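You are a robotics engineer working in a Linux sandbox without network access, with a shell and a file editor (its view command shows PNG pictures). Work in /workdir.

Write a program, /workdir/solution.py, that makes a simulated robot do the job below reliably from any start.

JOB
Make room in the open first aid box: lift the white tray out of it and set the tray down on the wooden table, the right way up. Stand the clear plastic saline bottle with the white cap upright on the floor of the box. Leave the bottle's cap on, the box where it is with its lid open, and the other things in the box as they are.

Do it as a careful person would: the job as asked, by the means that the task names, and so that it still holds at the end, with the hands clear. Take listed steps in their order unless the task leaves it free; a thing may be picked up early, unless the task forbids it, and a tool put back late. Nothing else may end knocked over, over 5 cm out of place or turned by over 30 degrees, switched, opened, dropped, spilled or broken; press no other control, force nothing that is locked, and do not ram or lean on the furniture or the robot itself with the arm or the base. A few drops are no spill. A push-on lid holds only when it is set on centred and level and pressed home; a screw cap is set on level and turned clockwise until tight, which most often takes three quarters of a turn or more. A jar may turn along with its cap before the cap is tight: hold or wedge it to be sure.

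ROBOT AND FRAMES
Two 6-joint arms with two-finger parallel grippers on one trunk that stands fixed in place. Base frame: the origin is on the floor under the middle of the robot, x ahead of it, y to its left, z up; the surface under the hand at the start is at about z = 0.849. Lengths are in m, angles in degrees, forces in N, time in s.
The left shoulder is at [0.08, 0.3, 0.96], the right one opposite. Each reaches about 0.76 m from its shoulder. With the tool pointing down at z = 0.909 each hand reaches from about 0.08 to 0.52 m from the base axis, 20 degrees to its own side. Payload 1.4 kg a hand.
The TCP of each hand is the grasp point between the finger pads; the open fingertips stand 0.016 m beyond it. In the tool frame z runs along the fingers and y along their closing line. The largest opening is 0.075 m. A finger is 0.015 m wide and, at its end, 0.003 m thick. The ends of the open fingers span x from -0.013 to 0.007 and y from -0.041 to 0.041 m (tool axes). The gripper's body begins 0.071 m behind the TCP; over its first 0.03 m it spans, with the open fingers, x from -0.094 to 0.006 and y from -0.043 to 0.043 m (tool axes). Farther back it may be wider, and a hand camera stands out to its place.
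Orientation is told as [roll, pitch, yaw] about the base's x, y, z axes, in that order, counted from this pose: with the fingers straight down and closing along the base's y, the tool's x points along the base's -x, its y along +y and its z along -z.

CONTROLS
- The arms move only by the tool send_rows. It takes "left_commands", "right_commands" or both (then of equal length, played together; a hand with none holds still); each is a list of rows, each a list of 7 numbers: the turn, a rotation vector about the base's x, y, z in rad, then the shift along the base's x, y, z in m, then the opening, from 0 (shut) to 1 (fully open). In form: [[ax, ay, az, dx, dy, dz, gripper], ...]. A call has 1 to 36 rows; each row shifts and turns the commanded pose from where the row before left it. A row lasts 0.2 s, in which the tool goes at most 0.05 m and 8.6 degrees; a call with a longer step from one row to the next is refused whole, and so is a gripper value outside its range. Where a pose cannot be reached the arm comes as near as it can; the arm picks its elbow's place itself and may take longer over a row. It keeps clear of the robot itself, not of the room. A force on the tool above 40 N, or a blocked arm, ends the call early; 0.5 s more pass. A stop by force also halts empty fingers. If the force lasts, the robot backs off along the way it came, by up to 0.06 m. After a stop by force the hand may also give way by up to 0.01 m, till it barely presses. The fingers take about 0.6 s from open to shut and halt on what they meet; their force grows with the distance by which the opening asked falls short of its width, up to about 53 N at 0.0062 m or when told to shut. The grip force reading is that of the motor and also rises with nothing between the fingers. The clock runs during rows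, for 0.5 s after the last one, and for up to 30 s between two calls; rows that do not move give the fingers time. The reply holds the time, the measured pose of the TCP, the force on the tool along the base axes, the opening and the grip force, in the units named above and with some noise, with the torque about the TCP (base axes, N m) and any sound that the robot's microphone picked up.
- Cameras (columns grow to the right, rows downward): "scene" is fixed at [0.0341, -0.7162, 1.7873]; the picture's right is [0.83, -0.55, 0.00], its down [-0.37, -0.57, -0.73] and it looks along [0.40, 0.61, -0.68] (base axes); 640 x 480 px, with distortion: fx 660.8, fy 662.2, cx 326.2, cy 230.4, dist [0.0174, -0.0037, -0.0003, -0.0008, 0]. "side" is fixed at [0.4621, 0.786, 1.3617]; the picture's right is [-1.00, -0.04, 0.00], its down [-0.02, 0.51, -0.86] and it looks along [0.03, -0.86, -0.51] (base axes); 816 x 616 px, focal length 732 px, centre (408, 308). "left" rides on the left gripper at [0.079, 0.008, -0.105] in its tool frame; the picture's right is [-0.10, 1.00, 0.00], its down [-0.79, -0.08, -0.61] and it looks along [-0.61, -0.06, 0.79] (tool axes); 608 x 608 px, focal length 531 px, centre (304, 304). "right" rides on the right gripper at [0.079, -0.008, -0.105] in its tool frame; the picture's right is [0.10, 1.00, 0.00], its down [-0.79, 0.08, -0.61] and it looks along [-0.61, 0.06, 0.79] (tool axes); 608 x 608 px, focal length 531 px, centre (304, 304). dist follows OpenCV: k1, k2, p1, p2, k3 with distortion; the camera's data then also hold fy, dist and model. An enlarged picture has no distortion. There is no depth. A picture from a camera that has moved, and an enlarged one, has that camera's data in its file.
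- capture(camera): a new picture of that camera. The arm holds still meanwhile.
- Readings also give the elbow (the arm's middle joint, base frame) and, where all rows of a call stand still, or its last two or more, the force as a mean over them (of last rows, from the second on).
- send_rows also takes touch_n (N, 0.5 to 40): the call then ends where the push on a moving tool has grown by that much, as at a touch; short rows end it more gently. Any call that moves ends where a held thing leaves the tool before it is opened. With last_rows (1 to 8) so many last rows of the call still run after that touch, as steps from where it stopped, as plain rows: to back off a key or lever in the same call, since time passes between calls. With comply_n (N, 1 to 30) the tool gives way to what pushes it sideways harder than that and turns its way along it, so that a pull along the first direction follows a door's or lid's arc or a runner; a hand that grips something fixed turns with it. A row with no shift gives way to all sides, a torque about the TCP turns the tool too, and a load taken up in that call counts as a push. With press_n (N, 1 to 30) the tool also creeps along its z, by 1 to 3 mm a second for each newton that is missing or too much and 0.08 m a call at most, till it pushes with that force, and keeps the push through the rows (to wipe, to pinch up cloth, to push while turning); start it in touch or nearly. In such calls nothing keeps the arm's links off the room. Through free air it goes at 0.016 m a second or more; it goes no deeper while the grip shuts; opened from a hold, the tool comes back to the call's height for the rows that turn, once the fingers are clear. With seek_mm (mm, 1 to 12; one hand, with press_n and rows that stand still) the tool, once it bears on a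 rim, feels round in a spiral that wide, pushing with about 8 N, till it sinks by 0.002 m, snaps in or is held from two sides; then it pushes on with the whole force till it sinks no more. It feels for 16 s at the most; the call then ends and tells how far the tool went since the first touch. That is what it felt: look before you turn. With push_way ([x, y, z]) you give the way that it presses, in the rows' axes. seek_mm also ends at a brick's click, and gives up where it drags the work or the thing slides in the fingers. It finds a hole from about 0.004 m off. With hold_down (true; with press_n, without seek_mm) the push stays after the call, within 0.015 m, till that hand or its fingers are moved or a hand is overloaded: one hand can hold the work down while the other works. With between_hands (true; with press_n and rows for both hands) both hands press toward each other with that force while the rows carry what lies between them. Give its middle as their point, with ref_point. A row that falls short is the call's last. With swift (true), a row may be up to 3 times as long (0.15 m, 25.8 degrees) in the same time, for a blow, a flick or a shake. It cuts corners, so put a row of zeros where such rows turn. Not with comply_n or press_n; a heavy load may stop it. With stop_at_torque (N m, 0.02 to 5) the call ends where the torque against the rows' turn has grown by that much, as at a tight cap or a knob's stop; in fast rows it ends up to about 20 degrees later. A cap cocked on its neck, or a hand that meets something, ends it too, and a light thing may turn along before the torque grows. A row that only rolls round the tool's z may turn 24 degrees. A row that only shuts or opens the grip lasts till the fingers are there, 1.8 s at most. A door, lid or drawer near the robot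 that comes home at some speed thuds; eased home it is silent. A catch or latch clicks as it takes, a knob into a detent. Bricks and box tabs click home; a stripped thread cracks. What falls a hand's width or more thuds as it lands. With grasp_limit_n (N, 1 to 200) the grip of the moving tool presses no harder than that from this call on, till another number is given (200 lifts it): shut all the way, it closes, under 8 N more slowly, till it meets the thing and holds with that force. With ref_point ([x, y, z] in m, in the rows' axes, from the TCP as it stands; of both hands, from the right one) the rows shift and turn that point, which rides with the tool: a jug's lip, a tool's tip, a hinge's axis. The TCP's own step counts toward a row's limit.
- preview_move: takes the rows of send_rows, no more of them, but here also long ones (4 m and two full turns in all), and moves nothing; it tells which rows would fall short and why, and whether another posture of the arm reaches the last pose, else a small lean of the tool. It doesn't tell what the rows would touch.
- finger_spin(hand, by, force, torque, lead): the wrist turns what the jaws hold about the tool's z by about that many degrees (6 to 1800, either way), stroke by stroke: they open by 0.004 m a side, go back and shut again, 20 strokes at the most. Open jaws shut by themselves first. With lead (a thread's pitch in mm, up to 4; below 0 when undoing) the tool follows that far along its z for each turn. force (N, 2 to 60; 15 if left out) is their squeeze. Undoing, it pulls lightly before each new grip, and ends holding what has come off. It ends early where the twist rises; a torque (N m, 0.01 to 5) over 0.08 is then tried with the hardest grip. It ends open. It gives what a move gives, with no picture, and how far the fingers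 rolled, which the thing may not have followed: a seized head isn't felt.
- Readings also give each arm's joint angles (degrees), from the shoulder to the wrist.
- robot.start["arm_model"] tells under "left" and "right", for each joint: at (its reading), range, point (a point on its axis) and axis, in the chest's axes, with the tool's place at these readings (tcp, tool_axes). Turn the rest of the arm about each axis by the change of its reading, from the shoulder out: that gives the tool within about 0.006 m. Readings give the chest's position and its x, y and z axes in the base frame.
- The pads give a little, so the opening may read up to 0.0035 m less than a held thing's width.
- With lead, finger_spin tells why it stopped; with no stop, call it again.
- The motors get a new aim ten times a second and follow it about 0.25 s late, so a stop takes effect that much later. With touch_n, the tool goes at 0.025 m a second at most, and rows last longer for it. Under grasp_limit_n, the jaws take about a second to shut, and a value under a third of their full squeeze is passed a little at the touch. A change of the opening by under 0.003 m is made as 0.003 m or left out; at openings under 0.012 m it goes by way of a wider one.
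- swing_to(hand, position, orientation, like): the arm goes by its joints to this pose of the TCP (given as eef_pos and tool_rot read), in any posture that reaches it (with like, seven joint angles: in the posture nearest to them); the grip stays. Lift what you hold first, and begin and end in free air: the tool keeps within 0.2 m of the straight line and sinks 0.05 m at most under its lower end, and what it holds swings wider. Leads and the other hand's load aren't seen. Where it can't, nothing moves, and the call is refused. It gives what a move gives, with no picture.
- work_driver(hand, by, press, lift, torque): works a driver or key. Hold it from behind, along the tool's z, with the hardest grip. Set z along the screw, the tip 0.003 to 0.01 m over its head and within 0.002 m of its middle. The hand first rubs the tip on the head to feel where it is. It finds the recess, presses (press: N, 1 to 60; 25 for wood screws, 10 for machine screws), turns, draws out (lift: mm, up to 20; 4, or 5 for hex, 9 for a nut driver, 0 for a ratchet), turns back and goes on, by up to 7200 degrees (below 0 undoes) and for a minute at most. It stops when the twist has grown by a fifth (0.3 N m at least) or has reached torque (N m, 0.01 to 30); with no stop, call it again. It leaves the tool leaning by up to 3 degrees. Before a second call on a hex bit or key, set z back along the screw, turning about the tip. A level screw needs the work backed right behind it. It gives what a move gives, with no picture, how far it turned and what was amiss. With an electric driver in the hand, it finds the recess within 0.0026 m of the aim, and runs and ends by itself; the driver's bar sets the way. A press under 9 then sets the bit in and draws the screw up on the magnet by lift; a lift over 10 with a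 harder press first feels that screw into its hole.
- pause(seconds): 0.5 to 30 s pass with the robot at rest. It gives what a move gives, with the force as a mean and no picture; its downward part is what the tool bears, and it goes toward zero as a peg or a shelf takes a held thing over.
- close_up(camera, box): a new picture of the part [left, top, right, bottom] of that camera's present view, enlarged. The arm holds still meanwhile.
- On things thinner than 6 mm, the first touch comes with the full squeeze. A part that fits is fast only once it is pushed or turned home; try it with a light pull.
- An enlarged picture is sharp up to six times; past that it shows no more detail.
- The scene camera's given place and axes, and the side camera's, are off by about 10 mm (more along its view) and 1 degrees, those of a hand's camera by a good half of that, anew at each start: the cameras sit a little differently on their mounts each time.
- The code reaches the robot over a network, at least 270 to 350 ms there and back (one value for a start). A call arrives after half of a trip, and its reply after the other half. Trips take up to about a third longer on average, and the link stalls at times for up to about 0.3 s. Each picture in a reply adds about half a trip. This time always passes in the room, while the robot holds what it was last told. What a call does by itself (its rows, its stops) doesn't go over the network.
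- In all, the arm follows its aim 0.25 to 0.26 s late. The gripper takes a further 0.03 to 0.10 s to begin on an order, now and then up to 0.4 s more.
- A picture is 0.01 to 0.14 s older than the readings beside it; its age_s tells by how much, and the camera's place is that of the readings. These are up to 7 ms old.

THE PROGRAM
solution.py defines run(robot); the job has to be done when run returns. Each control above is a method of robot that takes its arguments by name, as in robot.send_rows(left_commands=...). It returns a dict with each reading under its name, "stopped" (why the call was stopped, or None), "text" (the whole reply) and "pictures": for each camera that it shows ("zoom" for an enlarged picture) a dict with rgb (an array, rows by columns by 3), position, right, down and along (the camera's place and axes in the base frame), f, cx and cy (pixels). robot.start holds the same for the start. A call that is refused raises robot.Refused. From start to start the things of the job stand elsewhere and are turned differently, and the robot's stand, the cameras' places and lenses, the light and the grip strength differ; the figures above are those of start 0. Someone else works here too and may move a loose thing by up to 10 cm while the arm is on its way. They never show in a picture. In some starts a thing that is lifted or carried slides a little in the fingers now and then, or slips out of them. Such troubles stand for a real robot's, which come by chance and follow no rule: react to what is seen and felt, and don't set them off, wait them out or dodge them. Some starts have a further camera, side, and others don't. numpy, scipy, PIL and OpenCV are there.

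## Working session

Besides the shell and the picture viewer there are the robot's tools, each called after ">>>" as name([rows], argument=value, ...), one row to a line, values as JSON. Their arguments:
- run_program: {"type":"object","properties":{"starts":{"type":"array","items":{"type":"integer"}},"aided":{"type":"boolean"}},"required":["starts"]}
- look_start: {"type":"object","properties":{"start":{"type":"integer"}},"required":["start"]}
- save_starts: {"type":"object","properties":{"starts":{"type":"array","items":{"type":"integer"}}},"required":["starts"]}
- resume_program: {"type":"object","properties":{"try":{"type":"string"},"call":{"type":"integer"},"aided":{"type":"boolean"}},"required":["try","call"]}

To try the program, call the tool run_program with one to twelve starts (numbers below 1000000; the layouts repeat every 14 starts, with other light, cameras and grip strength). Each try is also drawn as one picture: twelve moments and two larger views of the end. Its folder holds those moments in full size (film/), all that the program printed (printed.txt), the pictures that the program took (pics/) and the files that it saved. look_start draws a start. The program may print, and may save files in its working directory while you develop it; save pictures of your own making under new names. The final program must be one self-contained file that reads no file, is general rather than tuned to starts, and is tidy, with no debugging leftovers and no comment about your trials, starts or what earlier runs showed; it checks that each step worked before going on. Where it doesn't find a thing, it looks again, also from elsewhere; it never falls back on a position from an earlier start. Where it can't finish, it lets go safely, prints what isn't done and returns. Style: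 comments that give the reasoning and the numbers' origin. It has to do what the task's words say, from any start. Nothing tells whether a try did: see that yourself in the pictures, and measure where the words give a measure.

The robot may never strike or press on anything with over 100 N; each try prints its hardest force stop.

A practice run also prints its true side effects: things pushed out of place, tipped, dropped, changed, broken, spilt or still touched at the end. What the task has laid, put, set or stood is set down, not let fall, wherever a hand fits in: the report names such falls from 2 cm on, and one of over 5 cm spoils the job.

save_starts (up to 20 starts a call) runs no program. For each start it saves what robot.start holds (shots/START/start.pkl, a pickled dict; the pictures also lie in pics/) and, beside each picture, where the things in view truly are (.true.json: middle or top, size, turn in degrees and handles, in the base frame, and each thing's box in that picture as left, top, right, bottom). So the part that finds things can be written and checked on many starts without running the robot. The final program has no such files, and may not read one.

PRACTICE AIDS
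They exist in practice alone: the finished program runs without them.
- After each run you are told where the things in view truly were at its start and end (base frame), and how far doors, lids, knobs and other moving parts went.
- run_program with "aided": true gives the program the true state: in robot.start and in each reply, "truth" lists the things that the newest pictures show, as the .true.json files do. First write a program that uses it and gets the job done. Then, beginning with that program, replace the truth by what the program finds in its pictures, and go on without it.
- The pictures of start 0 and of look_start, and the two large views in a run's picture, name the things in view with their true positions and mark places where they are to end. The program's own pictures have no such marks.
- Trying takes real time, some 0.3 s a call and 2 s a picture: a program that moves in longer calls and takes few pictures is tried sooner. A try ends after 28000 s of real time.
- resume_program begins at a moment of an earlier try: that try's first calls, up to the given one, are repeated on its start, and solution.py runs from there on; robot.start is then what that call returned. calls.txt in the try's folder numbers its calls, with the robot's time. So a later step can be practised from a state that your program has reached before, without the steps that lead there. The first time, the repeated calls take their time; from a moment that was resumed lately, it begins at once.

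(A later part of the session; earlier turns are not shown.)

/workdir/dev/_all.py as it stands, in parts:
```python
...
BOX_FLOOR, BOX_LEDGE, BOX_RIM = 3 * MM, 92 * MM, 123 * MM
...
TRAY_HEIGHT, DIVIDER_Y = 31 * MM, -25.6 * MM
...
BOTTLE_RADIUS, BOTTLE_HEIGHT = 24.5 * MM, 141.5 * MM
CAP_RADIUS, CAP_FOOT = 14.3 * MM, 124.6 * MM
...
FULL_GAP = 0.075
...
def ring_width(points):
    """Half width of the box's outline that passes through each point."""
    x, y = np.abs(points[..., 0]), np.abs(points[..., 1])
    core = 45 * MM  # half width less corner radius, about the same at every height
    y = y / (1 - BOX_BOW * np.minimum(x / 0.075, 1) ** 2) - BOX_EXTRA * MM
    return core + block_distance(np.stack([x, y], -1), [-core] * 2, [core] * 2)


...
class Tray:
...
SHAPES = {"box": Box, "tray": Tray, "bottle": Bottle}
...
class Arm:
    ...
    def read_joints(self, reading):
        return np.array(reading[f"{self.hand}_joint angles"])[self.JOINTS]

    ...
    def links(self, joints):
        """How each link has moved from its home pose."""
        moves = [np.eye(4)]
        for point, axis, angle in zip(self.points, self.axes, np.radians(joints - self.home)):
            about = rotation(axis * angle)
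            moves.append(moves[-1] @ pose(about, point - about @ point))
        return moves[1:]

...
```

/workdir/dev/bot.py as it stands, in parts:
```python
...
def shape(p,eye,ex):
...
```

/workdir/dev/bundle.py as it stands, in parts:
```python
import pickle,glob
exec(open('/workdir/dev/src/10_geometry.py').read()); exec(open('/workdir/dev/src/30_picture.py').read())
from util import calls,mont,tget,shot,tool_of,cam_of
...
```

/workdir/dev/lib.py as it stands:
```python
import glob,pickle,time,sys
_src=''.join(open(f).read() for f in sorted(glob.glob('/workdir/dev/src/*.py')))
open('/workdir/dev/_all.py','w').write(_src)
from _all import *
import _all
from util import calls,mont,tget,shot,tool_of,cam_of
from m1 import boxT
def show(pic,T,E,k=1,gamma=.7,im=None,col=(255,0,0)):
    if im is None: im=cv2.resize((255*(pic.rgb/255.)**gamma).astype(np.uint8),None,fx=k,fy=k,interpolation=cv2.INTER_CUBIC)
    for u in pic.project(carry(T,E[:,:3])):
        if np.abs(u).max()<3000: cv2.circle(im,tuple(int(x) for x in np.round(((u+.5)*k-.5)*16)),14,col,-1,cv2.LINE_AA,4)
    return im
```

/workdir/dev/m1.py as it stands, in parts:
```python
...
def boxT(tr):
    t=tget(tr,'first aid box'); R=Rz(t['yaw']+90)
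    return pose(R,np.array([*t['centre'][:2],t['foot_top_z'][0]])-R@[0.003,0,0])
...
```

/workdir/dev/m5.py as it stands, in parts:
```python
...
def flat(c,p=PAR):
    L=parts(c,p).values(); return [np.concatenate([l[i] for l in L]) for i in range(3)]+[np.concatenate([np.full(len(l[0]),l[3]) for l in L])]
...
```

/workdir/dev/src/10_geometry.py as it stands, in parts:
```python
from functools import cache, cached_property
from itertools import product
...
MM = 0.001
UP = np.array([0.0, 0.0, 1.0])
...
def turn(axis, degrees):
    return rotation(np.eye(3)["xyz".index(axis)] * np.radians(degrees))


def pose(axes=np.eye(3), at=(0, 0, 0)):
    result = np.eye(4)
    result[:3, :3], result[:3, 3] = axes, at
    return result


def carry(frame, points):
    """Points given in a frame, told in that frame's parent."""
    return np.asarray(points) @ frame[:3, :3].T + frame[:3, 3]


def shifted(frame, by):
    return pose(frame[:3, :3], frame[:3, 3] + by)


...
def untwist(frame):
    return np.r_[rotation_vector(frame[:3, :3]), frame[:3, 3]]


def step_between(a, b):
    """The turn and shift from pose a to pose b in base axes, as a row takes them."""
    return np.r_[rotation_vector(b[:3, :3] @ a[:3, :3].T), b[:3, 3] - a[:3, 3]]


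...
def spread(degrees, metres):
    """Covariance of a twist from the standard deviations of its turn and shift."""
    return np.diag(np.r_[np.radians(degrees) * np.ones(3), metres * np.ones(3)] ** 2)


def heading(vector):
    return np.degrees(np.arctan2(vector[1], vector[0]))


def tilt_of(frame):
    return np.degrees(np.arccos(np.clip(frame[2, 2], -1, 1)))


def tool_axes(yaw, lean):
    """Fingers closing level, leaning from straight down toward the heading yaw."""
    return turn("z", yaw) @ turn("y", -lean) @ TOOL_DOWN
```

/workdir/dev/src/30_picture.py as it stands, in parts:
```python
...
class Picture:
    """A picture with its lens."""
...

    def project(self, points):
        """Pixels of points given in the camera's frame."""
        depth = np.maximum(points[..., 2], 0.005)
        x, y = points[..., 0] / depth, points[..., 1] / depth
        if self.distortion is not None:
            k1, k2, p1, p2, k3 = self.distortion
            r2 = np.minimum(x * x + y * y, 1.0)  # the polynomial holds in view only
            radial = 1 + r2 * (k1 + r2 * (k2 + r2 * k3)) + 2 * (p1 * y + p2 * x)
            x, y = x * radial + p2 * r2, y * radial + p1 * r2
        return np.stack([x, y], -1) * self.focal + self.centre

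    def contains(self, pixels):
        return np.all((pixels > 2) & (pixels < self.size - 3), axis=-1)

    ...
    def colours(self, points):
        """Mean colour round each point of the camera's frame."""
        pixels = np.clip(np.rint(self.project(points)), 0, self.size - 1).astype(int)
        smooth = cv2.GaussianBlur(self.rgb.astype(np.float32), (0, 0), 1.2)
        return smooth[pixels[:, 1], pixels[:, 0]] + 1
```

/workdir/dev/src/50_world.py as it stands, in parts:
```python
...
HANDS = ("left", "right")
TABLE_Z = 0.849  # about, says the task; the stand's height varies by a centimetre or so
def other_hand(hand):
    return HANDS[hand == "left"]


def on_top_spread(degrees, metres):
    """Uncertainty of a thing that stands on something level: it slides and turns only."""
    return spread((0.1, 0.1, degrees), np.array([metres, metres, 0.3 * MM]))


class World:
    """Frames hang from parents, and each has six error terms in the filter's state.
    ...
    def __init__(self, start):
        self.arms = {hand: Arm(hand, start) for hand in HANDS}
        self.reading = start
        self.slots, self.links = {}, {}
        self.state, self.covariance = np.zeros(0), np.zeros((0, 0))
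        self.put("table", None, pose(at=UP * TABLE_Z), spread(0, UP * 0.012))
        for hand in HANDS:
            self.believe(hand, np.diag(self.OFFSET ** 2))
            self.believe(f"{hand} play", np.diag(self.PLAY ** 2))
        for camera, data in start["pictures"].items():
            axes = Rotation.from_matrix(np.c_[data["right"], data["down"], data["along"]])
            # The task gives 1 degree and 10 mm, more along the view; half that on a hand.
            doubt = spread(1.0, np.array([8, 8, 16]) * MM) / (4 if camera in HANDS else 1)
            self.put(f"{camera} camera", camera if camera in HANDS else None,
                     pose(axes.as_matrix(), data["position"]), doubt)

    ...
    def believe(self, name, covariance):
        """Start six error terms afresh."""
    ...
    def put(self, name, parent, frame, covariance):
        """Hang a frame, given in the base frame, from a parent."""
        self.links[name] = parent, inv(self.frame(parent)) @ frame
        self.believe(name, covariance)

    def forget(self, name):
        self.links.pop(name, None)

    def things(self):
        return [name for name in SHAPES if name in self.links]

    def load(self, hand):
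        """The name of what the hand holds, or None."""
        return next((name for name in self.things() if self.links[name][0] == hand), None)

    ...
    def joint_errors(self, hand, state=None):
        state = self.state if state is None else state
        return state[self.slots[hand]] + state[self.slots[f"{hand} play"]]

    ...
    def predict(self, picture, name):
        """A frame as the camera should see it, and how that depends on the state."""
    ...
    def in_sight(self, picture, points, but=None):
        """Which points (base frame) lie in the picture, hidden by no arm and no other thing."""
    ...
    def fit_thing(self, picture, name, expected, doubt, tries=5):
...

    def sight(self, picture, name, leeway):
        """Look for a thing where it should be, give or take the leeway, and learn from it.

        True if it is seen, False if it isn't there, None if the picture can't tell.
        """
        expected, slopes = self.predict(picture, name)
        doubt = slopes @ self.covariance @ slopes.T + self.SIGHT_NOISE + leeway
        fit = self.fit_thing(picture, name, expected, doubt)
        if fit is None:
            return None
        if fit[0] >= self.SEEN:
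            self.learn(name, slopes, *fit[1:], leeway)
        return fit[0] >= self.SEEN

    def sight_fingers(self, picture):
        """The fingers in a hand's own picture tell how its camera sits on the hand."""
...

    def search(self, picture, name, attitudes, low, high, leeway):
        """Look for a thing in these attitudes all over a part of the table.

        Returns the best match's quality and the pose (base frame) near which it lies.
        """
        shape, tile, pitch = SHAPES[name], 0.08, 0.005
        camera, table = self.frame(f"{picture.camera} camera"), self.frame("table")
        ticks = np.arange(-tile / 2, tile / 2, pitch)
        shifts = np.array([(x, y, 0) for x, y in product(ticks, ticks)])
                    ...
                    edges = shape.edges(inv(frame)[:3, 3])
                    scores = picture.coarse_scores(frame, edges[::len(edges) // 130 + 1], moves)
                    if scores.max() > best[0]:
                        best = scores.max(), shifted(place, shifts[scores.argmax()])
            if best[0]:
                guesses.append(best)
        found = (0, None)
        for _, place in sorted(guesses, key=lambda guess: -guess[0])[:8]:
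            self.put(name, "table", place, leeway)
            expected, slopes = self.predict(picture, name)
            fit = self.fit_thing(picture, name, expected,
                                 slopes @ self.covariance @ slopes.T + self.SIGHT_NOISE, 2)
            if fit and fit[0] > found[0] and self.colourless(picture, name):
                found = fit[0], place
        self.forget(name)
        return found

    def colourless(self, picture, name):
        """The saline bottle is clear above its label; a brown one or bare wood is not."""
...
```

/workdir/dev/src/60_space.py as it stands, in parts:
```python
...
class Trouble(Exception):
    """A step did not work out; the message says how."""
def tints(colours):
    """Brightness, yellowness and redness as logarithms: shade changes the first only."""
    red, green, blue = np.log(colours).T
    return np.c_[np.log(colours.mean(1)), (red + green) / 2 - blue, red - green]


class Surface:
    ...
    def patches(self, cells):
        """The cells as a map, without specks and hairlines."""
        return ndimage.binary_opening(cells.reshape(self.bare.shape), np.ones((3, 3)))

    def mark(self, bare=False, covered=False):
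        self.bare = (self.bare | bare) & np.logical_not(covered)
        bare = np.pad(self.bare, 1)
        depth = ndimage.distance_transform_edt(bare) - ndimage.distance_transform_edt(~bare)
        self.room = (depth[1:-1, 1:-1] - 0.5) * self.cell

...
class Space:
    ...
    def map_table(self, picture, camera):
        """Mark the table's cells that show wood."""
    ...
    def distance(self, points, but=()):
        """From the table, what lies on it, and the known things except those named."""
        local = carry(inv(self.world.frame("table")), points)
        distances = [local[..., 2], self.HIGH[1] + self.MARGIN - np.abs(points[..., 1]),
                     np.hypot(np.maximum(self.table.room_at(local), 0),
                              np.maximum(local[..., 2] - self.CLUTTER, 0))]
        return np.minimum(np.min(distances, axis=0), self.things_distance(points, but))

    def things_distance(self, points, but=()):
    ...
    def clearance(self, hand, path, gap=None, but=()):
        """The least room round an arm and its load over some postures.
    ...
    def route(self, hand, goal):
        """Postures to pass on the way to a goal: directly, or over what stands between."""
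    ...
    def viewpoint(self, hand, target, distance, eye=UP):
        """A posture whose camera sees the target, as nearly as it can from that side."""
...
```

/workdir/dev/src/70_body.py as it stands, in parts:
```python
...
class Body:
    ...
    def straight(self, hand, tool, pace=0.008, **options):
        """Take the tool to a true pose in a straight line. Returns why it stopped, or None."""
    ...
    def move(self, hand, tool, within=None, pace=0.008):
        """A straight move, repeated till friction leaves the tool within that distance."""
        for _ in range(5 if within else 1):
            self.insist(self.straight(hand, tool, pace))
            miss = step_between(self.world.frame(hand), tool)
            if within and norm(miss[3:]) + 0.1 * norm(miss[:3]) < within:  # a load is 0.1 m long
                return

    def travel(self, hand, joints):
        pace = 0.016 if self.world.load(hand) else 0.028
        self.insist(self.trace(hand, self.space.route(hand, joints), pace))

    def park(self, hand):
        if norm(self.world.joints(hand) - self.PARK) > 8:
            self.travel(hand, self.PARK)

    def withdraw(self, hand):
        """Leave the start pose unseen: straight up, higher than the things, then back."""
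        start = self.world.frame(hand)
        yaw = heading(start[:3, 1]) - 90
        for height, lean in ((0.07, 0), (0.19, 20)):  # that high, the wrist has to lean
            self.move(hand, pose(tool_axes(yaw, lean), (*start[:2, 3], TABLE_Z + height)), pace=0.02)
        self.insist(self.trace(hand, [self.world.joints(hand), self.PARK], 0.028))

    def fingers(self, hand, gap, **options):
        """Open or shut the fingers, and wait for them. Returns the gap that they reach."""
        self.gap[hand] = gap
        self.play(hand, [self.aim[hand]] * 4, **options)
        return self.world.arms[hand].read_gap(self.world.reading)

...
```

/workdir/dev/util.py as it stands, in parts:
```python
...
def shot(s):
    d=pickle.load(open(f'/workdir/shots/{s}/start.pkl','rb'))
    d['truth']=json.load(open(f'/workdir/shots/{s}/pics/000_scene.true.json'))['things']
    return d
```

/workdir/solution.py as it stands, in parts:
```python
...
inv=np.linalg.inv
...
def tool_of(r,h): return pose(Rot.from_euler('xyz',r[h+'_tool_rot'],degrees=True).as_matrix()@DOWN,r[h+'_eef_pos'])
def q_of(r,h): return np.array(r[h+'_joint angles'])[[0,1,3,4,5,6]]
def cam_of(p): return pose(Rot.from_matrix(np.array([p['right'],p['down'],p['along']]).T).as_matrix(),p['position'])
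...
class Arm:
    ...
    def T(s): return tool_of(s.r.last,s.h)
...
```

```bash
cd /workdir/dev; cat > src/80_eyes.py <<'E'
# ----------------------------------------------------------------------------
# Looking for things and for room.
# ----------------------------------------------------------------------------

class Eyes:
    FOUND = 0.27  # a search tries many places, so its best has to match better

    def __init__(self, world, space, body):
        self.world, self.space, self.body = world, space, body

    def look(self, camera, name):
        """A new sight of a known thing; the box, if in view, steadies the camera first."""
        picture = self.body.picture(camera, name)
        if name != "box" and camera in HANDS:
            self.world.sight(picture, "box")
        return self.world.sight(picture, name)

    def view(self, target, distance=0.33, eye=UP):
        """A picture of a place from the nearer hand that can take it, or None."""
        for hand in sorted(HANDS, key=lambda hand: norm(self.world.arms[hand].base - target)):
            if not self.world.load(hand):
                if not self.world.load(other_hand(hand)):
                    self.body.park(other_hand(hand))
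                joints = self.space.viewpoint(hand, target, distance, eye)
                if joints is not None:
                    self.body.travel(hand, joints)
                    picture = self.body.picture(hand)
                    if "box" in self.world.things():
                        self.world.sight(picture, "box")
                    return picture
        return None

    def locate(self, name):
        """Bring a thing's pose up to date, from as many views as it takes."""
        world = self.world
        if name in world.things():
            if any([self.look(camera, name) for camera in self.body.fixed_cameras]):
                return
            picture = self.view(carry(world.frame(name), SHAPES[name].MIDDLE), 0.28, (-1, 0, 1.5))
            if picture and world.sight(picture, name):
                return
            world.forget(name)
        for camera in self.body.fixed_cameras:
            if self.search(self.body.picture(camera), name):
                if any([self.look(camera, name) for camera in self.body.fixed_cameras]):
                    return
                world.forget(name)
        for y in (-0.15, 0.1, 0.35, -0.4):
            picture = self.view(np.array([0.5, y, TABLE_Z + 0.05]), 0.42, (-1, 0, 1.3))
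            if picture and self.search(picture.halved(), name) and world.sight(picture, name):
                return
            world.forget(name)
        raise Trouble(f"the {name} is nowhere to be seen")

    def search(self, picture, name):
        """Find a thing in one picture, wherever it may stand."""
        world, everywhere = self.world, (self.space.LOW, self.space.HIGH)
        if name == "box":  # its lid opens away from the robot
            options = [("table", [pose(turn("z", yaw)) for yaw in range(-60, 61, 6)], everywhere)]
        else:
            box = inv(world.frame("table")) @ world.frame("box")
            inside = (box[:2, 3] - 0.12, box[:2, 3] + 0.12)
            if name == "tray":
                seated = [pose(box[:3, :3] @ turn("z", yaw), UP * BOX_LEDGE) for yaw in (0, 180)]
                turned = [pose(turn("z", yaw)) for yaw in range(0, 360, 8)]
                options = [("box", seated, inside), ("table", turned, everywhere)]
            else:
                options = [("table", [pose()], everywhere)]
        for parent, attitudes, area in options:
            quality, place = world.search(picture, name, attitudes, *area)
            if quality >= self.FOUND:
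                world.put(name, parent, place, on_top_spread(4, 0.03))
                if world.sight(picture, name):
                    return True
                world.forget(name)
        return False

    def survey_table(self):
        """Look down on the box and past both its ends. This also calibrates the arm."""
        world, views = self.world, []
        for place in ((0, 0.03, 0.1), (-0.03, 0.2, 0), (-0.07, -0.2, 0)):
            picture = self.view(carry(world.frame("box"), place), 0.36 - place[2])
            if picture:
                views.append((picture,
                              inv(world.frame("box")) @ world.frame(f"{picture.camera} camera")))
        # Later sights still shift the whole estimate, so the views are tied to the box.
        for picture, camera in views:
            self.space.map_table(picture, world.frame("box") @ camera)
        self.glance_at_table()

    def glance_at_table(self):
        for camera in self.body.fixed_cameras:
            self.space.map_table(self.body.picture(camera), self.world.frame(f"{camera} camera"))

    def survey_floor(self):
        """Look down into both ends of the box."""
        self.space.floor.mark(covered=True)
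        for y in (0.075, -0.075):
            picture = self.view(carry(self.world.frame("box"), (0, y, 0)), 0.33)
            if picture:
                self.space.map_floor(picture)


E
cat > src/90_job.py <<'E'
# ----------------------------------------------------------------------------
# The job.
# ----------------------------------------------------------------------------

# A pose in a parent's frame, and the height from which to come straight down on it.
Place = namedtuple("Place", "parent frame hover")


class Job:
    HOVER = 0.06  # lifts the tray clear of the rim, and a load clear of the clutter
    OVER_ALL = BOTTLE_HEIGHT + 0.015
    # The fingers' opening round a thing: the tray's narrow compartment is 35 mm wide.
    OPEN = {"tray": 0.028, "bottle": FULL_GAP}
    SQUEEZE = 22  # N: ten times the full bottle's weight, and far from the 53 N at hand

    def __init__(self, robot):
        self.world = World(robot.start)
        self.space = Space(self.world)
        self.body = Body(robot, self.world, self.space)
        self.eyes = Eyes(self.world, self.space, self.body)
        self.places = []  # where the thing in the hand is to go, best first
        for hand in HANDS:
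            self.world.sight_fingers(Picture(hand, robot.start["pictures"][hand]))

    # -- choosing grips and places

    def grips(self, hand, name):
        """Poses of a thing in the tool's frame, the most upright hand first."""
        if name == "tray":
            # Pinch the cross divider beside the lengthwise one, the tips 4 mm off the floor.
            return [inv(pose(tool_axes(yaw, lean), (x * MM, DIVIDER_Y, 23.5 * MM)))
                    for lean in range(20, 49, 4) for yaw, xs in ((0, (-30, -42)), (180, (30, 42)))
                    for x in xs]
        # Only the cap stands out of the box. A leaning pad reaches less far down, so the
        # TCP goes lower then.
        toward = inv(self.world.frame(name))[:3, :3] @ (self.world.frame(name)[:3, 3]
                                                         - self.world.arms[hand].base)
        return [inv(pose(tool_axes(heading(toward) + yaw, lean),
                         UP * np.interp(lean, (30, 60), (0.133, 0.129))))
                for yaw in (0, 20, -20, 40, -40) for lean in range(25, 76, 5)]

    def can_descend(self, hand, name, tool, hover, play=0):
        """Whether the tool can come straight down on a pose, also if it leans play degrees less."""
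        arm = self.world.arms[hand]
        top = shifted(tool, UP * hover)
        if arm.joints(top, 3) is None or arm.joints(top @ pose(turn("y", play)), 1) is None:
            return False
        path = [arm.joints(shifted(tool, UP * z), 3) for z in np.linspace(0, hover, 5)]
        return (all(joints is not None for joints in path)
                and self.space.clearance(hand, path, self.OPEN[name], but=[name]) > 7 * MM)

    def first_served(self, hand, name, grip, places, play=0):
        """The first of the places on which the hand can set a thing that it holds so."""
        for place in places:
            goal, yaws = self.world.frame(place.parent) @ place.frame, [0]
            if name == "bottle":  # it is round, so the hand may come from where it likes
                natural = (heading(goal[:3, 3] - self.world.arms[hand].base)
                           - heading((goal @ inv(grip))[:3, 1]) + 90)
                yaws = natural + np.array([0, 20, -20])
            for about in (pose(turn("z", yaw)) for yaw in yaws):
                if self.can_descend(hand, name, goal @ about @ inv(grip), place.hover, play):
                    return place._replace(frame=place.frame @ about)
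        return None

    def plan(self, name, places):
        """A hand and a grip that serve both the thing and the best place they can, or None."""
        frame = self.world.frame(name)
        options = [(hand, grip) for hand in HANDS for grip in self.grips(hand, name)
                   if self.can_descend(hand, name, frame @ inv(grip), self.HOVER, 3)]
        for play in (8, 0):  # if possible, keep reach to spare for a slide in the fingers
            for place, (hand, grip) in product(places, options):
                if self.first_served(hand, name, grip, [place], play):
                    return hand, grip, place
        return None

    def table_places(self, name, near, but=(), reserved=None):
        """Places on the bare table, the roomiest and nearest first."""
        surface, table = self.space.table, self.world.frame("table")
        points = carry(table, surface.points)
        room = surface.room.ravel()
        for z in (0.02, 0.11):  # the box is widest at its rim
            room = np.minimum(room, self.space.things_distance(points + UP * z, (name, *but)))
        if reserved is not None:
            room = np.minimum(room, Tray.distance(carry(inv(reserved), surface.points)))
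        room = room.reshape(surface.room.shape).astype(np.float32)
        within = np.min([norm(points - arm.base, axis=1) for arm in self.world.arms.values()], 0)
        cost = (0.03 * norm(points - near, axis=1) + (within > 0.7)).reshape(room.shape)
        ticks = np.arange(-20, 21) * surface.cell
        patch = np.stack(np.meshgrid(ticks, ticks, 0.01, indexing="ij"), -1)[:, :, 0]
        ranked = []
        for yaw in range(-180, 180, 10) if name == "tray" else [0]:
            footprint = SHAPES[name].distance(patch @ turn("z", yaw)) < MM
            spare = cv2.erode(room, footprint.astype(np.uint8))
            merit = np.minimum(spare, 0.035) - cost - abs(yaw) * 0.05 * MM
            best = (merit == ndimage.maximum_filter(merit, 3)) | (np.indices(merit.shape) % 5 == 0).all(0)
            for cell in np.flatnonzero(best & (spare > 0.01) & (cost < 1)):
                hover = self.HOVER if spare.flat[cell] > self.space.MARGIN else self.OVER_ALL
                ranked.append((merit.flat[cell],
                               Place("table", pose(turn("z", yaw), surface.points[cell]), hover)))
        return [place for _, place in sorted(ranked, key=lambda entry: -entry[0])]

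    def floor_places(self):
        """Places for the bottle on the box's bare floor, the roomiest first."""
        floor = self.space.floor
        room = ndimage.gaussian_filter(floor.room, 2).ravel()
        return [Place("box", pose(at=floor.points[cell]), BOX_RIM + 0.022)
                for cell in np.argsort(-room)[:40] if floor.room.flat[cell] > BOTTLE_RADIUS]

    # -- handling

    def pick(self, hand, name, grip):
        world, body = self.world, self.body

        def tool(above):
            return shifted(world.frame(name) @ inv(grip), UP * above)

        body.fingers(hand, self.OPEN[name])
        body.travel(hand, world.arms[hand].joints(tool(self.HOVER)))
        # Look before every stage: the thing may have been moved meanwhile.
        for above, below in ((self.HOVER, 0.03), (0.03, 0), (0, 0)):
            before = world.frame(name)[:3, 3]
            seen = self.eyes.look(hand, name)
            if seen is False or norm(world.frame(name)[:3, 3] - before) > 0.008 + above / 4:
                raise Trouble(f"the {name} is not where it was")
            if above == 0.03:
                body.move(hand, tool(above), within=2.5 * MM)
            body.move(hand, tool(below), within=(4 if below else 2) * MM)
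        gap = body.fingers(hand, 0, grasp_limit_n=self.SQUEEZE)
        if abs(gap - (2 * CAP_RADIUS if name == "bottle" else 0)) > 6 * MM:
            raise Trouble(f"the fingers missed the {name}")
        away = np.zeros(3)
        if name == "tray" and world.links[name][0] == "box":  # off the box's end wall
            away = -6 * MM * world.frame(name)[:3, 1]
        world.take(hand, name)
        body.move(hand, shifted(world.frame(hand), UP * self.HOVER + away), pace=0.005)
        self.check_load(hand, name)

    def check_load(self, hand, name):
        """See how the thing sits in the fingers now."""
        sights = [self.eyes.look(camera, name) for camera in (hand, *self.body.fixed_cameras)]
        if not any(sights):
            raise Trouble(f"the {name} is not seen in the fingers")

    def put_down(self, hand, name):
        world, body = self.world, self.body
        place = self.first_served(hand, name, world.grip(name), self.places)
        if place is None:
            raise Trouble(f"no place for the {name} is within reach")

        def tool(above):
            return shifted(world.frame(place.parent) @ place.frame @ inv(world.grip(name)), UP * above)

        body.travel(hand, world.arms[hand].joints(tool(place.hover)))
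        heights = [place.hover, *(z for z in (0.085, 0.04, 0.012) if z < place.hover - 0.03)]
        for above, below in zip(heights, heights[1:] + [0.006]):
            self.check_load(hand, name)
            body.move(hand, tool(above), within=3 * MM)
            body.move(hand, tool(below), within=2.5 * MM, pace=0.006)
        stopped = body.straight(hand, tool(-0.008), pace=0.001, touch_n=4)
        print("touch", stopped, step_between(tool(0), world.frame(hand))[3:] / MM)
        self.check_load(hand, name)
        body.fingers(hand, self.OPEN[name] * 0.7)
        world.release(name, place.parent)
        body.move(hand, shifted(world.frame(hand), UP * self.HOVER))
        if not self.eyes.look(hand, name):
            raise Trouble(f"the {name} is not where it was set down")

    # -- the steps

    def tray_is_out(self):
        return self.world.links["tray"][0] == "table"

    def bottle_is_in(self):
        return self.world.links["bottle"][0] == "box"

    def step(self):
        """Do what comes next. True once nothing is left to do."""
        world = self.world
        for hand in HANDS:
            self.body.park(hand)
        for name in SHAPES:
            self.eyes.locate(name)
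        if not self.tray_is_out():
            self.eyes.survey_table()
            name, self.places = "tray", self.table_places("tray", world.frame("tray")[:3, 3])
        elif not self.bottle_is_in():
            self.eyes.survey_floor()
            name, self.places = "bottle", self.floor_places()
        else:
            return True
        plan = self.plan(name, self.places)
        if plan is None:
            raise Trouble(f"no way to move the {name}")
        self.pick(plan[0], name, plan[1])
        self.put_down(plan[0], name)
        return False


def run(robot):
    job = Job(robot)
    for hand in HANDS:
        job.body.withdraw(hand)
    for _ in range(3):
        if job.step():
            return
E
python3 - <<'E'
def sub(f,a,b,n=1):
    s=open(f).read(); assert a in s,(f,a); open(f,'w').write(s.replace(a,b) if n==0 else s.replace(a,b,n))
sub('src/10_geometry.py',"from functools","from collections import namedtuple\nfrom functools")
sub('src/30_picture.py','''    def project(self''','''    def halved(self):
        """The same view with half the pixels each way."""
        (f, fy), (cx, cy) = self.focal / 2, (self.centre + 0.5) / 2
        rgb = cv2.resize(self.rgb, None, fx=0.5, fy=0.5, interpolation=cv2.INTER_AREA)
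        return Picture(self.camera, dict(rgb=rgb, f=f, fy=fy, cx=cx, cy=cy, dist=self.distortion))

    def project(self''')
f='src/50_world.py'
sub(f,'''    def forget(self''','''    def take(self, hand, name):
        """From now on the thing goes with the hand."""
        self.put(name, hand, self.frame(name), 0)
        self.believe(name, self.leeway(name) / 4)

    def release(self, name, parent):
        """From now on the thing stands level on the table, or on the box's floor."""
        local = inv(self.frame(parent)) @ self.frame(name)
        level = pose(turn("z", heading(local[:, 0])), (*local[:2, 3], BOX_FLOOR * (parent == "box")))
        self.put(name, parent, self.frame(parent) @ level, on_top_spread(2, 3 * MM))

    def leeway(self, name):
        """How far a thing may have been nudged, or slid in the fingers, since last seen."""
        if self.links[name][0] not in HANDS:
            return on_top_spread(2, 5 * MM)
        lever = np.eye(6)  # it swings about the TCP, not about its own origin
        lever[3:, :3] = np.cross(inv(self.grip(name))[:3, 3], np.eye(3)).T
        return lever @ spread(4, 3 * MM) @ lever.T

    def forget(self''')
sub(f,'''    def sight(self, picture, name, leeway):
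        """Look for a thing where it should be, give or take the leeway, and learn from it.''','''    def sight(self, picture, name):
        """Look for a thing where it should be, give or take its leeway, and learn from it.''')
sub(f,'''        expected, slopes = self.predict(picture, name)
        doubt = slopes''','''        expected, slopes = self.predict(picture, name)
        leeway = self.leeway(name)
        doubt = slopes''')
sub(f,"attitudes, low, high, leeway):","attitudes, low, high):")
sub(f,'''            self.put(name, "table", place, leeway)
            expected, slopes = self.predict(picture, name)
            fit = self.fit_thing(picture, name, expected,
                                 slopes @ self.covariance @ slopes.T + self.SIGHT_NOISE, 2)
            if fit and fit[0] > found[0] and self.colourless(picture, name):
                found = fit[0], place''','''            self.put(name, "table", place, on_top_spread(3, pitch))
            expected, slopes = self.predict(picture, name)
            edges = shape.edges(inv(expected)[:3, 3])
            # A mostly hidden outline would match the rim of whatever hides it.
            if (self.in_sight(picture, carry(place, edges[:, :3]), name).mean() > 0.55
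                    and self.colourless(picture, name)):
                fit = self.fit_thing(picture, name, expected,
                                     slopes @ self.covariance @ slopes.T + self.SIGHT_NOISE, 2)
                if fit and fit[0] > found[0]:
                    found = fit[0], place''')
sub(f,"[:8]:","[:12]:")
E
cat > devlog.py <<'E'


# ---- development logging (not part of the final program)
import pickle, time, traceback, sys, zlib
np.set_printoptions(precision=1, suppress=True, linewidth=200)
_LOG = open('log.txt', 'w'); _N = [0]; _JOB = []; _TRUTH = {}
def _log(*a):
    print(*a, file=_LOG, flush=True)
def _f6(s): return np.r_[np.degrees(s[:3]), s[3:] * 1e3]
class _Robot:
    def __init__(s, robot):
        s.r = robot; s.start = robot.start; s.Refused = robot.Refused
        if NOSIDE: s.start = dict(s.start, pictures={k: v for k, v in s.start['pictures'].items() if k != 'side'})
        s.save('start', {}, s.start)
    def save(s, name, kw, r):
        pickle.dump((name, kw, r), open(f'c{_N[0]:03d}.pkl', 'wb')); _N[0] += 1
    def __getattr__(s, name):
        def f(**kw):
            r = getattr(s.r, name)(**kw); s.save(name, kw, r)
            who = '<'.join(fr.name for fr in traceback.extract_stack()[::-1][1:6] if fr.name not in ('play', '_trace', 'trace', '<listcomp>', '_picture', 'picture'))
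            o = f'[{_N[0]-1}] {name} {who} '
            if name == 'send_rows':
                h = 'left' if 'left_commands' in kw else 'right'
                o += f"{h} n={len(kw[h+'_commands'])} t={r['time']} F={r[h+'_wrist_force']} gap={r[h+'_finger_gap']} gf={r[h+'_gripper_force']} " + (f"STOP {r['stopped']}" if r['stopped'] else '')
                o += ' '.join(l for l in r['text'].split('\n') if 'sound' in l or 'hear' in l or 'thud' in l)
            else: o += str(kw.get('camera', ''))
            _log(o); return r
        return f
def _wrap(cls, name):
    def deco(f):
        old = getattr(cls, name)
        def g(*a, **k): return f(old, *a, **k)
        g.__code__ = g.__code__.replace(co_name='play'); setattr(cls, name, g)
    return deco
@_wrap(Body, 'trace')
def _trace(old, s, hand, postures, pace, **k):
    r = old(s, hand, postures, pace, **k); a = s.world.arms[hand]
    _log('     miss', _f6(step_between(a.tool(postures[-1]), s.world.frame(hand))), 'q', s.world.joints(hand).round(), 'lead', s.aim[hand] - a.read_joints(s.world.reading), 'at', s.world.frame(hand)[:3, 3] * 1e3)
    return r
@_wrap(Body, 'picture')
def _picture(old, s, *a, **k):
    p = old(s, *a, **k); p.n = _N[0] - 1; return p
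_FIT = [None]; _S = []
@_wrap(World, 'fit')
def _fit(old, s, *a, **k):
    _FIT[0] = old(s, *a, **k); return _FIT[0]
def _snap(s): return dict(slots=dict(s.slots), links=dict(s.links), state=s.state.copy(), covariance=s.covariance.copy(), reading={k: v for k, v in s.reading.items() if k != 'pictures'})
@_wrap(World, 'sight')
def _sight(old, s, picture, name, *a, **k):
    t = time.process_time(); b = _snap(s); cam = picture.camera + ' camera'; A = inv(s.frame(cam)) @ s.frame(name); W = s.frame(name)
    r = old(s, picture, name, *a, **k); B = inv(s.frame(cam)) @ s.frame(name); T = s.frame(name)
    _S.append((getattr(picture, 'n', None), picture.camera, name, r, b, _snap(s), _FIT[0] and _FIT[0][0]))
    _log(f'   sight#{len(_S)-1} {picture.camera} {name}@{s.links[name][0]} {r} q={_FIT[0][0] if _FIT[0] else -1:.2f} rel', _f6(untwist(inv(A) @ B)), 'now', T[:3, 3] * 1e3, f'yaw {heading(T[:,0]):.1f} tilt {tilt_of(T):.1f} {time.process_time()-t:.1f}s')
    return r
@_wrap(World, 'search')
def _search(old, s, picture, name, *a, **k):
    t = time.process_time(); r = old(s, picture, name, *a, **k); _log(f'   search {picture.camera} {name} q={r[0]:.2f}', None if r[1] is None else r[1][:3, 3] * 1e3, f'{time.process_time()-t:.1f}s'); return r
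@_wrap(Job, 'plan')
def _plan(old, s, name, places, *a, **k):
    t = time.process_time(); r = old(s, name, places, *a, **k)
    _log(f'PLAN {name} places={len(places)}', r and (r[0], round(180 - tilt_of(r[1])), r[2].parent, r[2].frame[:3, 3] * 1e3, round(heading(r[2].frame[:, 0])), r[2].hover), f'{time.process_time()-t:.1f}s', 'errors', s.world.joint_errors('left'), s.world.joint_errors('right'))
    pickle.dump((s.space.table, s.space.floor, _snap(s.world), r and (r[0], r[1], tuple(r[2]))) and (s.space.table.bare, s.space.floor.bare, _snap(s.world), r and (r[0], r[1], tuple(r[2]))), open(f'plan{_N[0]:03d}_{name}.pkl', 'wb'))
    return r
@_wrap(Space, 'route')
def _route(old, s, hand, goal):
    t = time.process_time(); r = old(s, hand, goal); _log('   route', (r[1] - r[0])[1:3], (r[2] - r[3])[1:3], f'{time.process_time()-t:.1f}s'); return r
_print = print
def print(*a, **k):
    _print(*a, **k)
    if 'file' not in k: _print('PRINT', *a, file=_LOG, flush=True)
_run = run
def run(robot):
    t = time.time()
    try: _run(_Robot(robot))
    except Exception: print(traceback.format_exc()[-900:])
    pickle.dump(_S, open('sights.pkl', 'wb'))
    print(f'calls {_N[0]} real {time.time()-t:.0f}s cpu {time.process_time():.0f}s')
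E
cat > mk.sh <<'E'
#!/bin/bash
# mk.sh [dev|noside|final]
cd /workdir/dev
cat src/*.py > ../solution.py
if [ "$1" != final ]; then
  if [ "$1" = noside ]; then echo "NOSIDE=True" >> ../solution.py; else echo "NOSIDE=False" >> ../solution.py; fi
  cat devlog.py >> ../solution.py
fi
python3 -m py_compile ../solution.py && wc -l ../solution.py
E
chmod +x mk.sh; ./mk.sh dev
cat > t4.py <<'E'
from lib import *
np.set_printoptions(precision=3,suppress=True,linewidth=170)
for s in map(int,sys.argv[1:]):
    d=shot(s); w=World(d); sp=Space(w); B=boxT(d['truth']); w.put('box','table',B,on_top_spread(1,.003))
    for h in HANDS: d[h+'_joint angles']=[0,-50,0,120,55,90,0]
    for place in ((0, 0.03, 0.1), (-0.03, 0.2, 0), (-0.07, -0.2, 0),(0,.075,.03),(0,-.075,.03)):
      for h in HANDS:
        t=time.time(); tg=carry(B,place); q=sp.viewpoint(h,tg,.36-place[2]); 
        if q is None: print(s,h,place,None); continue
        cam=w.arms[h].tool(q)@w.links[h+' camera'][1]; t1=time.time(); r=sp.route(h,q)
        print(s,h,place,q.round(),cam[:3,3]-tg,f'{t1-t:.1f} {time.time()-t1:.1f}')
E
export OMP_NUM_THREADS=1 OPENBLAS_NUM_THREADS=1; python3 t4.py 0 1 6
```

```text
1467 ../solution.py
0 left (0, 0.03, 0.1) None
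0 right (0, 0.03, 0.1) None
0 left (-0.03, 0.2, 0) None
0 right (-0.03, 0.2, 0) None
0 left (-0.07, -0.2, 0) None
0 right (-0.07, -0.2, 0) None
0 left (0, 0.075, 0.03) None
0 right (0, 0.075, 0.03) None
0 left (0, -0.075, 0.03) None
0 right (0, -0.075, 0.03) None
1 left (0, 0.03, 0.1) None
1 right (0, 0.03, 0.1) None
1 left (-0.03, 0.2, 0) None
1 right (-0.03, 0.2, 0) None
1 left (-0.07, -0.2, 0) None
1 right (-0.07, -0.2, 0) None
1 left (0, 0.075, 0.03) None
1 right (0, 0.075, 0.03) None
1 left (0, -0.075, 0.03) None
1 right (0, -0.075, 0.03) None
6 left (0, 0.03, 0.1) None
6 right (0, 0.03, 0.1) None
6 left (-0.03, 0.2, 0) None
6 right (-0.03, 0.2, 0) None
6 left (-0.07, -0.2, 0) None
6 right (-0.07, -0.2, 0) None
6 left (0, 0.075, 0.03) None
6 right (0, 0.075, 0.03) None
6 left (0, -0.075, 0.03) None
6 right (0, -0.075, 0.03) None
```

```bash
cd /workdir/dev; cat > ed.py <<'E'
def sub(f,a,b,n=1):
    import glob
    f=glob.glob(f'/workdir/dev/src/{f}*.py')[0] if isinstance(f,int) else f
    s=open(f).read(); assert a in s,(f,a); open(f,'w').write(s.replace(a,b) if n==0 else s.replace(a,b,n))
E
python3 - <<'E'
from ed import sub
sub(40,"centres = np.vstack([np.linspace(a, b, 7) for a, b in zip(bones, bones[1:])])","centres = np.vstack([np.linspace(a, b, 7) for a, b in zip(bones, bones[1:])])[3:]")
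sub(40,"the forearm and the upper arm.","the forearm and the upper arm's outer half.")
E
export OMP_NUM_THREADS=1 OPENBLAS_NUM_THREADS=1; python3 t4.py 0 1 6
```

```text
0 left (0, 0.03, 0.1) [  14.   26.   58.   76.  107. -113.] [-0.031  0.033  0.256] 0.0 0.0
0 right (0, 0.03, 0.1) None
0 left (-0.03, 0.2, 0) [  -6.   18.   70.   73.  107. -111.] [-0.057  0.026  0.355] 0.0 0.0
0 right (-0.03, 0.2, 0) None
0 left (-0.07, -0.2, 0) [  41.   28.   56.   78.  108. -108.] [-0.023  0.058  0.355] 0.0 0.0
0 right (-0.07, -0.2, 0) [24. 31. 56. 74. 67. 95.] [-0.116 -0.042  0.338] 0.0 0.0
0 left (0, 0.075, 0.03) [ 11.  15.  78.  64. 110. -94.] [-0.103  0.046  0.31 ] 0.0 0.0
0 right (0, 0.075, 0.03) None
0 left (0, -0.075, 0.03) [ 31.  35.  48.  83. 117. -73.] [-0.103  0.046  0.31 ] 0.0 0.0
0 right (0, -0.075, 0.03) [ 49.  48.  34.  64. 105. -74.] [-0.093 -0.191  0.253] 0.0 0.0
1 left (0, 0.03, 0.1) [ 43.  44.  33.  84. 114. -84.] [-0.062  0.064  0.244] 0.0 0.0
1 right (0, 0.03, 0.1) [  44.   39.   43.   71.  107. -104.] [-0.039 -0.08   0.244] 0.0 0.0
1 left (-0.03, 0.2, 0) [  25.   18.   71.   74.  110. -102.] [-0.043  0.045  0.355] 0.0 0.0
1 right (-0.03, 0.2, 0) [ 57.  44.  43.  61. 111. -91.] [-0.079 -0.162  0.312] 0.0 0.0
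1 left (-0.07, -0.2, 0) [  55.   42.   38.   71.  100. -114.] [-0.     0.123  0.338] 0.0 0.0
1 right (-0.07, -0.2, 0) [ -3.  18.  70.  85.  66. 114.] [-0.    0.    0.36] 0.0 0.0
1 left (0, 0.075, 0.03) [ 37.  24.  66.  69. 112. -89.] [-0.078  0.081  0.31 ] 0.0 0.0
1 right (0, 0.075, 0.03) [  47.   44.   35.   75.  108. -101.] [-0.049 -0.101  0.31 ] 0.0 0.0
1 left (0, -0.075, 0.03) [  46.   40.   41.   73.  106. -102.] [-0.042  0.105  0.31 ] 0.0 0.0
1 right (0, -0.075, 0.03) [  36.   29.   56.   74.  107. -113.] [-0.025 -0.051  0.325] 0.0 0.0
6 left (0, 0.03, 0.1) [ 28.  38.  44.  73. 108. -98.] [-0.062  0.064  0.244] 0.0 0.0
6 right (0, 0.03, 0.1) [29. 44. 47. 48. 71. 99.] [-0.157 -0.057  0.199] 0.0 0.0
6 left (-0.03, 0.2, 0) [-20.  34.  53.  85.  60.  72.] [-0.123  0.004  0.338] 0.0 0.0
6 right (-0.03, 0.2, 0) [ 49.  50.  42.  44.  84. 113.] [-0.218 -0.079  0.276] 0.0 0.0
6 left (-0.07, -0.2, 0) [ 49.  45.  33.  77. 107. -99.] [-0.046  0.114  0.338] 0.0 0.0
6 right (-0.07, -0.2, 0) [ 4. 31. 55. 84. 61. 74.] [-0.116 -0.042  0.338] 0.0 0.0
6 left (0, 0.075, 0.03) [-2. 35. 50. 76. 64. 91.] [-0.113  0.004  0.31 ] 0.0 0.0
6 right (0, 0.075, 0.03) [ 35.  36.  64.  38.  75. 103.] [-0.199 -0.073  0.253] 0.0 0.0
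6 left (0, -0.075, 0.03) [ 17.  39.  45.  70.  71. 111.] [-0.113  0.004  0.31 ] 0.0 0.0
6 right (0, -0.075, 0.03) [ 43.  36.  54.  60. 115. -83.] [-0.123 -0.11   0.286] 0.0 0.0
```

```bash
cd /workdir/dev; python3 - <<'E'
from ed import sub
sub(60,'''    def distance(self, points, but=()):''','''    def map_floor(self, picture):
        """Mark the cells of the box's floor that show white."""
        box = inv(self.world.frame(f"{picture.camera} camera")) @ self.world.frame("box")
        white = np.median(tints(picture.colours(carry(box, Box.LEDGE[:, :3]))), axis=0)
        local = carry(box, self.floor.points)
        tint = tints(picture.colours(local)) - white
        bare = (picture.contains(picture.project(local)) & (ring_width(self.floor.points) < 0.062)
                & (tint[:, 0] > -0.7) & (norm(tint[:, 1:], axis=1) < 0.12))
        self.floor.mark(self.floor.patches(bare))

    def distance(self, points, but=()):''')
sub(60,"""product(range(0, 61, 10), range(-90, 91, 22),
                                            range(-90, 91, 22)):""","""product(range(0, 61, 6), range(-90, 91, 15),
                                            range(-90, 91, 15)):""")
E
./mk.sh dev
```

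```text
1477 ../solution.py
```

>>> run_program(starts=[0], aided=true)

```text
start 0: the program ran to its end; ended at 77 s after 34 calls; force stops 0; side effects: none; picture: runs/005_start0/film.png
truly, at the start (base frame, m): white tray middle [0.567, 0.308, 0.957], turned -87.0 degrees; wooden table top [0.73, -0.15, 0.849], turned -87.0 degrees; clear saline bottle middle [0.564, -0.026, 0.918], turned -137.0 degrees; first aid box top [0.57, 0.243, 0.852], turned -87.0 degrees; green balm jar middle [0.536, 0.256, 0.877], turned -67.0 degrees; balm jar lid middle [0.536, 0.256, 0.899], turned -67.0 degrees; first aid box middle [0.573, 0.243, 0.912], turned -87.0 degrees; dark green carton middle [0.597, 0.266, 0.883], turned -86.0 degrees; white tape cover middle [0.644, -0.135, 0.863], turned -67.0 degrees; tape spool middle [0.644, -0.135, 0.863], turned -67.0 degrees; light blue carton middle [0.595, 0.222, 0.885], turned -86.0 degrees; gauze packet middle [0.727, -0.249, 0.854]; clear saline bottle cap middle [0.564, -0.026, 0.982], turned -137.0 degrees; bandage roll middle [0.739, -0.156, 0.862]; short bandage roll middle [0.783, -0.121, 0.862]; white tape cover middle [0.776, -0.08, 0.863], turned -137.0 degrees
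truly, at the end (base frame, m): white tray middle [0.567, 0.308, 0.957], turned -87.0 degrees; wooden table top [0.73, -0.15, 0.849], turned -87.0 degrees; clear saline bottle middle [0.564, -0.026, 0.918], turned -137.0 degrees; first aid box top [0.57, 0.243, 0.852], turned -87.0 degrees; balm jar lid middle [0.536, 0.256, 0.899], turned -67.0 degrees; first aid box middle [0.573, 0.243, 0.912], turned -87.0 degrees; green balm jar middle [0.536, 0.256, 0.877], turned -67.0 degrees; dark green carton middle [0.597, 0.266, 0.883], turned -86.0 degrees; light blue carton middle [0.595, 0.222, 0.885], turned -86.0 degrees; red carrying handle middle [0.726, 0.251, 1.014], turned to 0.0 degrees (shut 0.0, open 90.0); first aid box lid middle [0.725, 0.251, 1.042], turned to 115.0 degrees (shut 0.0, open 115.0); red latch middle [0.731, 0.251, 1.131], turned to -20.0 degrees (shut 0.0, open 80.0); clear saline bottle cap middle [0.564, -0.026, 0.982], turned -137.0 degrees; white tape cover middle [0.644, -0.135, 0.863], turned -67.0 degrees; tape spool middle [0.644, -0.135, 0.863], turned -67.0 degrees
truly, parts that move: red carrying handle turns from 0 (shut) to 90 (open) degrees: 0 at the start, 0 to 0 on the way, 0 at the end; first aid box lid turns from 0 (shut) to 115 (open) degrees: 115 at the start, 115 to 115 on the way, 115 at the end; red latch turns from 0 (shut) to 80 (open) degrees: -20 at the start, -20 to -20 on the way, -20 at the end
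Traceback (most recent call last):
  File "solution.py", line 1474, in run
    try: _run(_Robot(robot))
         ~~~~^^^^^^^^^^^^^^^
  File "solution.py", line 1398, in run
    if job.step():
       ~~~~~~~~^^
  File "solution.py", line 1388, in step
    self.pick(plan[0], name, plan[1])
    ~~~~~~~~~^^^^^^^^^^^^^^^^^^^^^^^^
  File "solution.py", line 1318, in pick
    raise Trouble(f"the {name} is not where it was")
<run_path>.Trouble: the tray is not where it was

calls 35 real 76s cpu 24s
```

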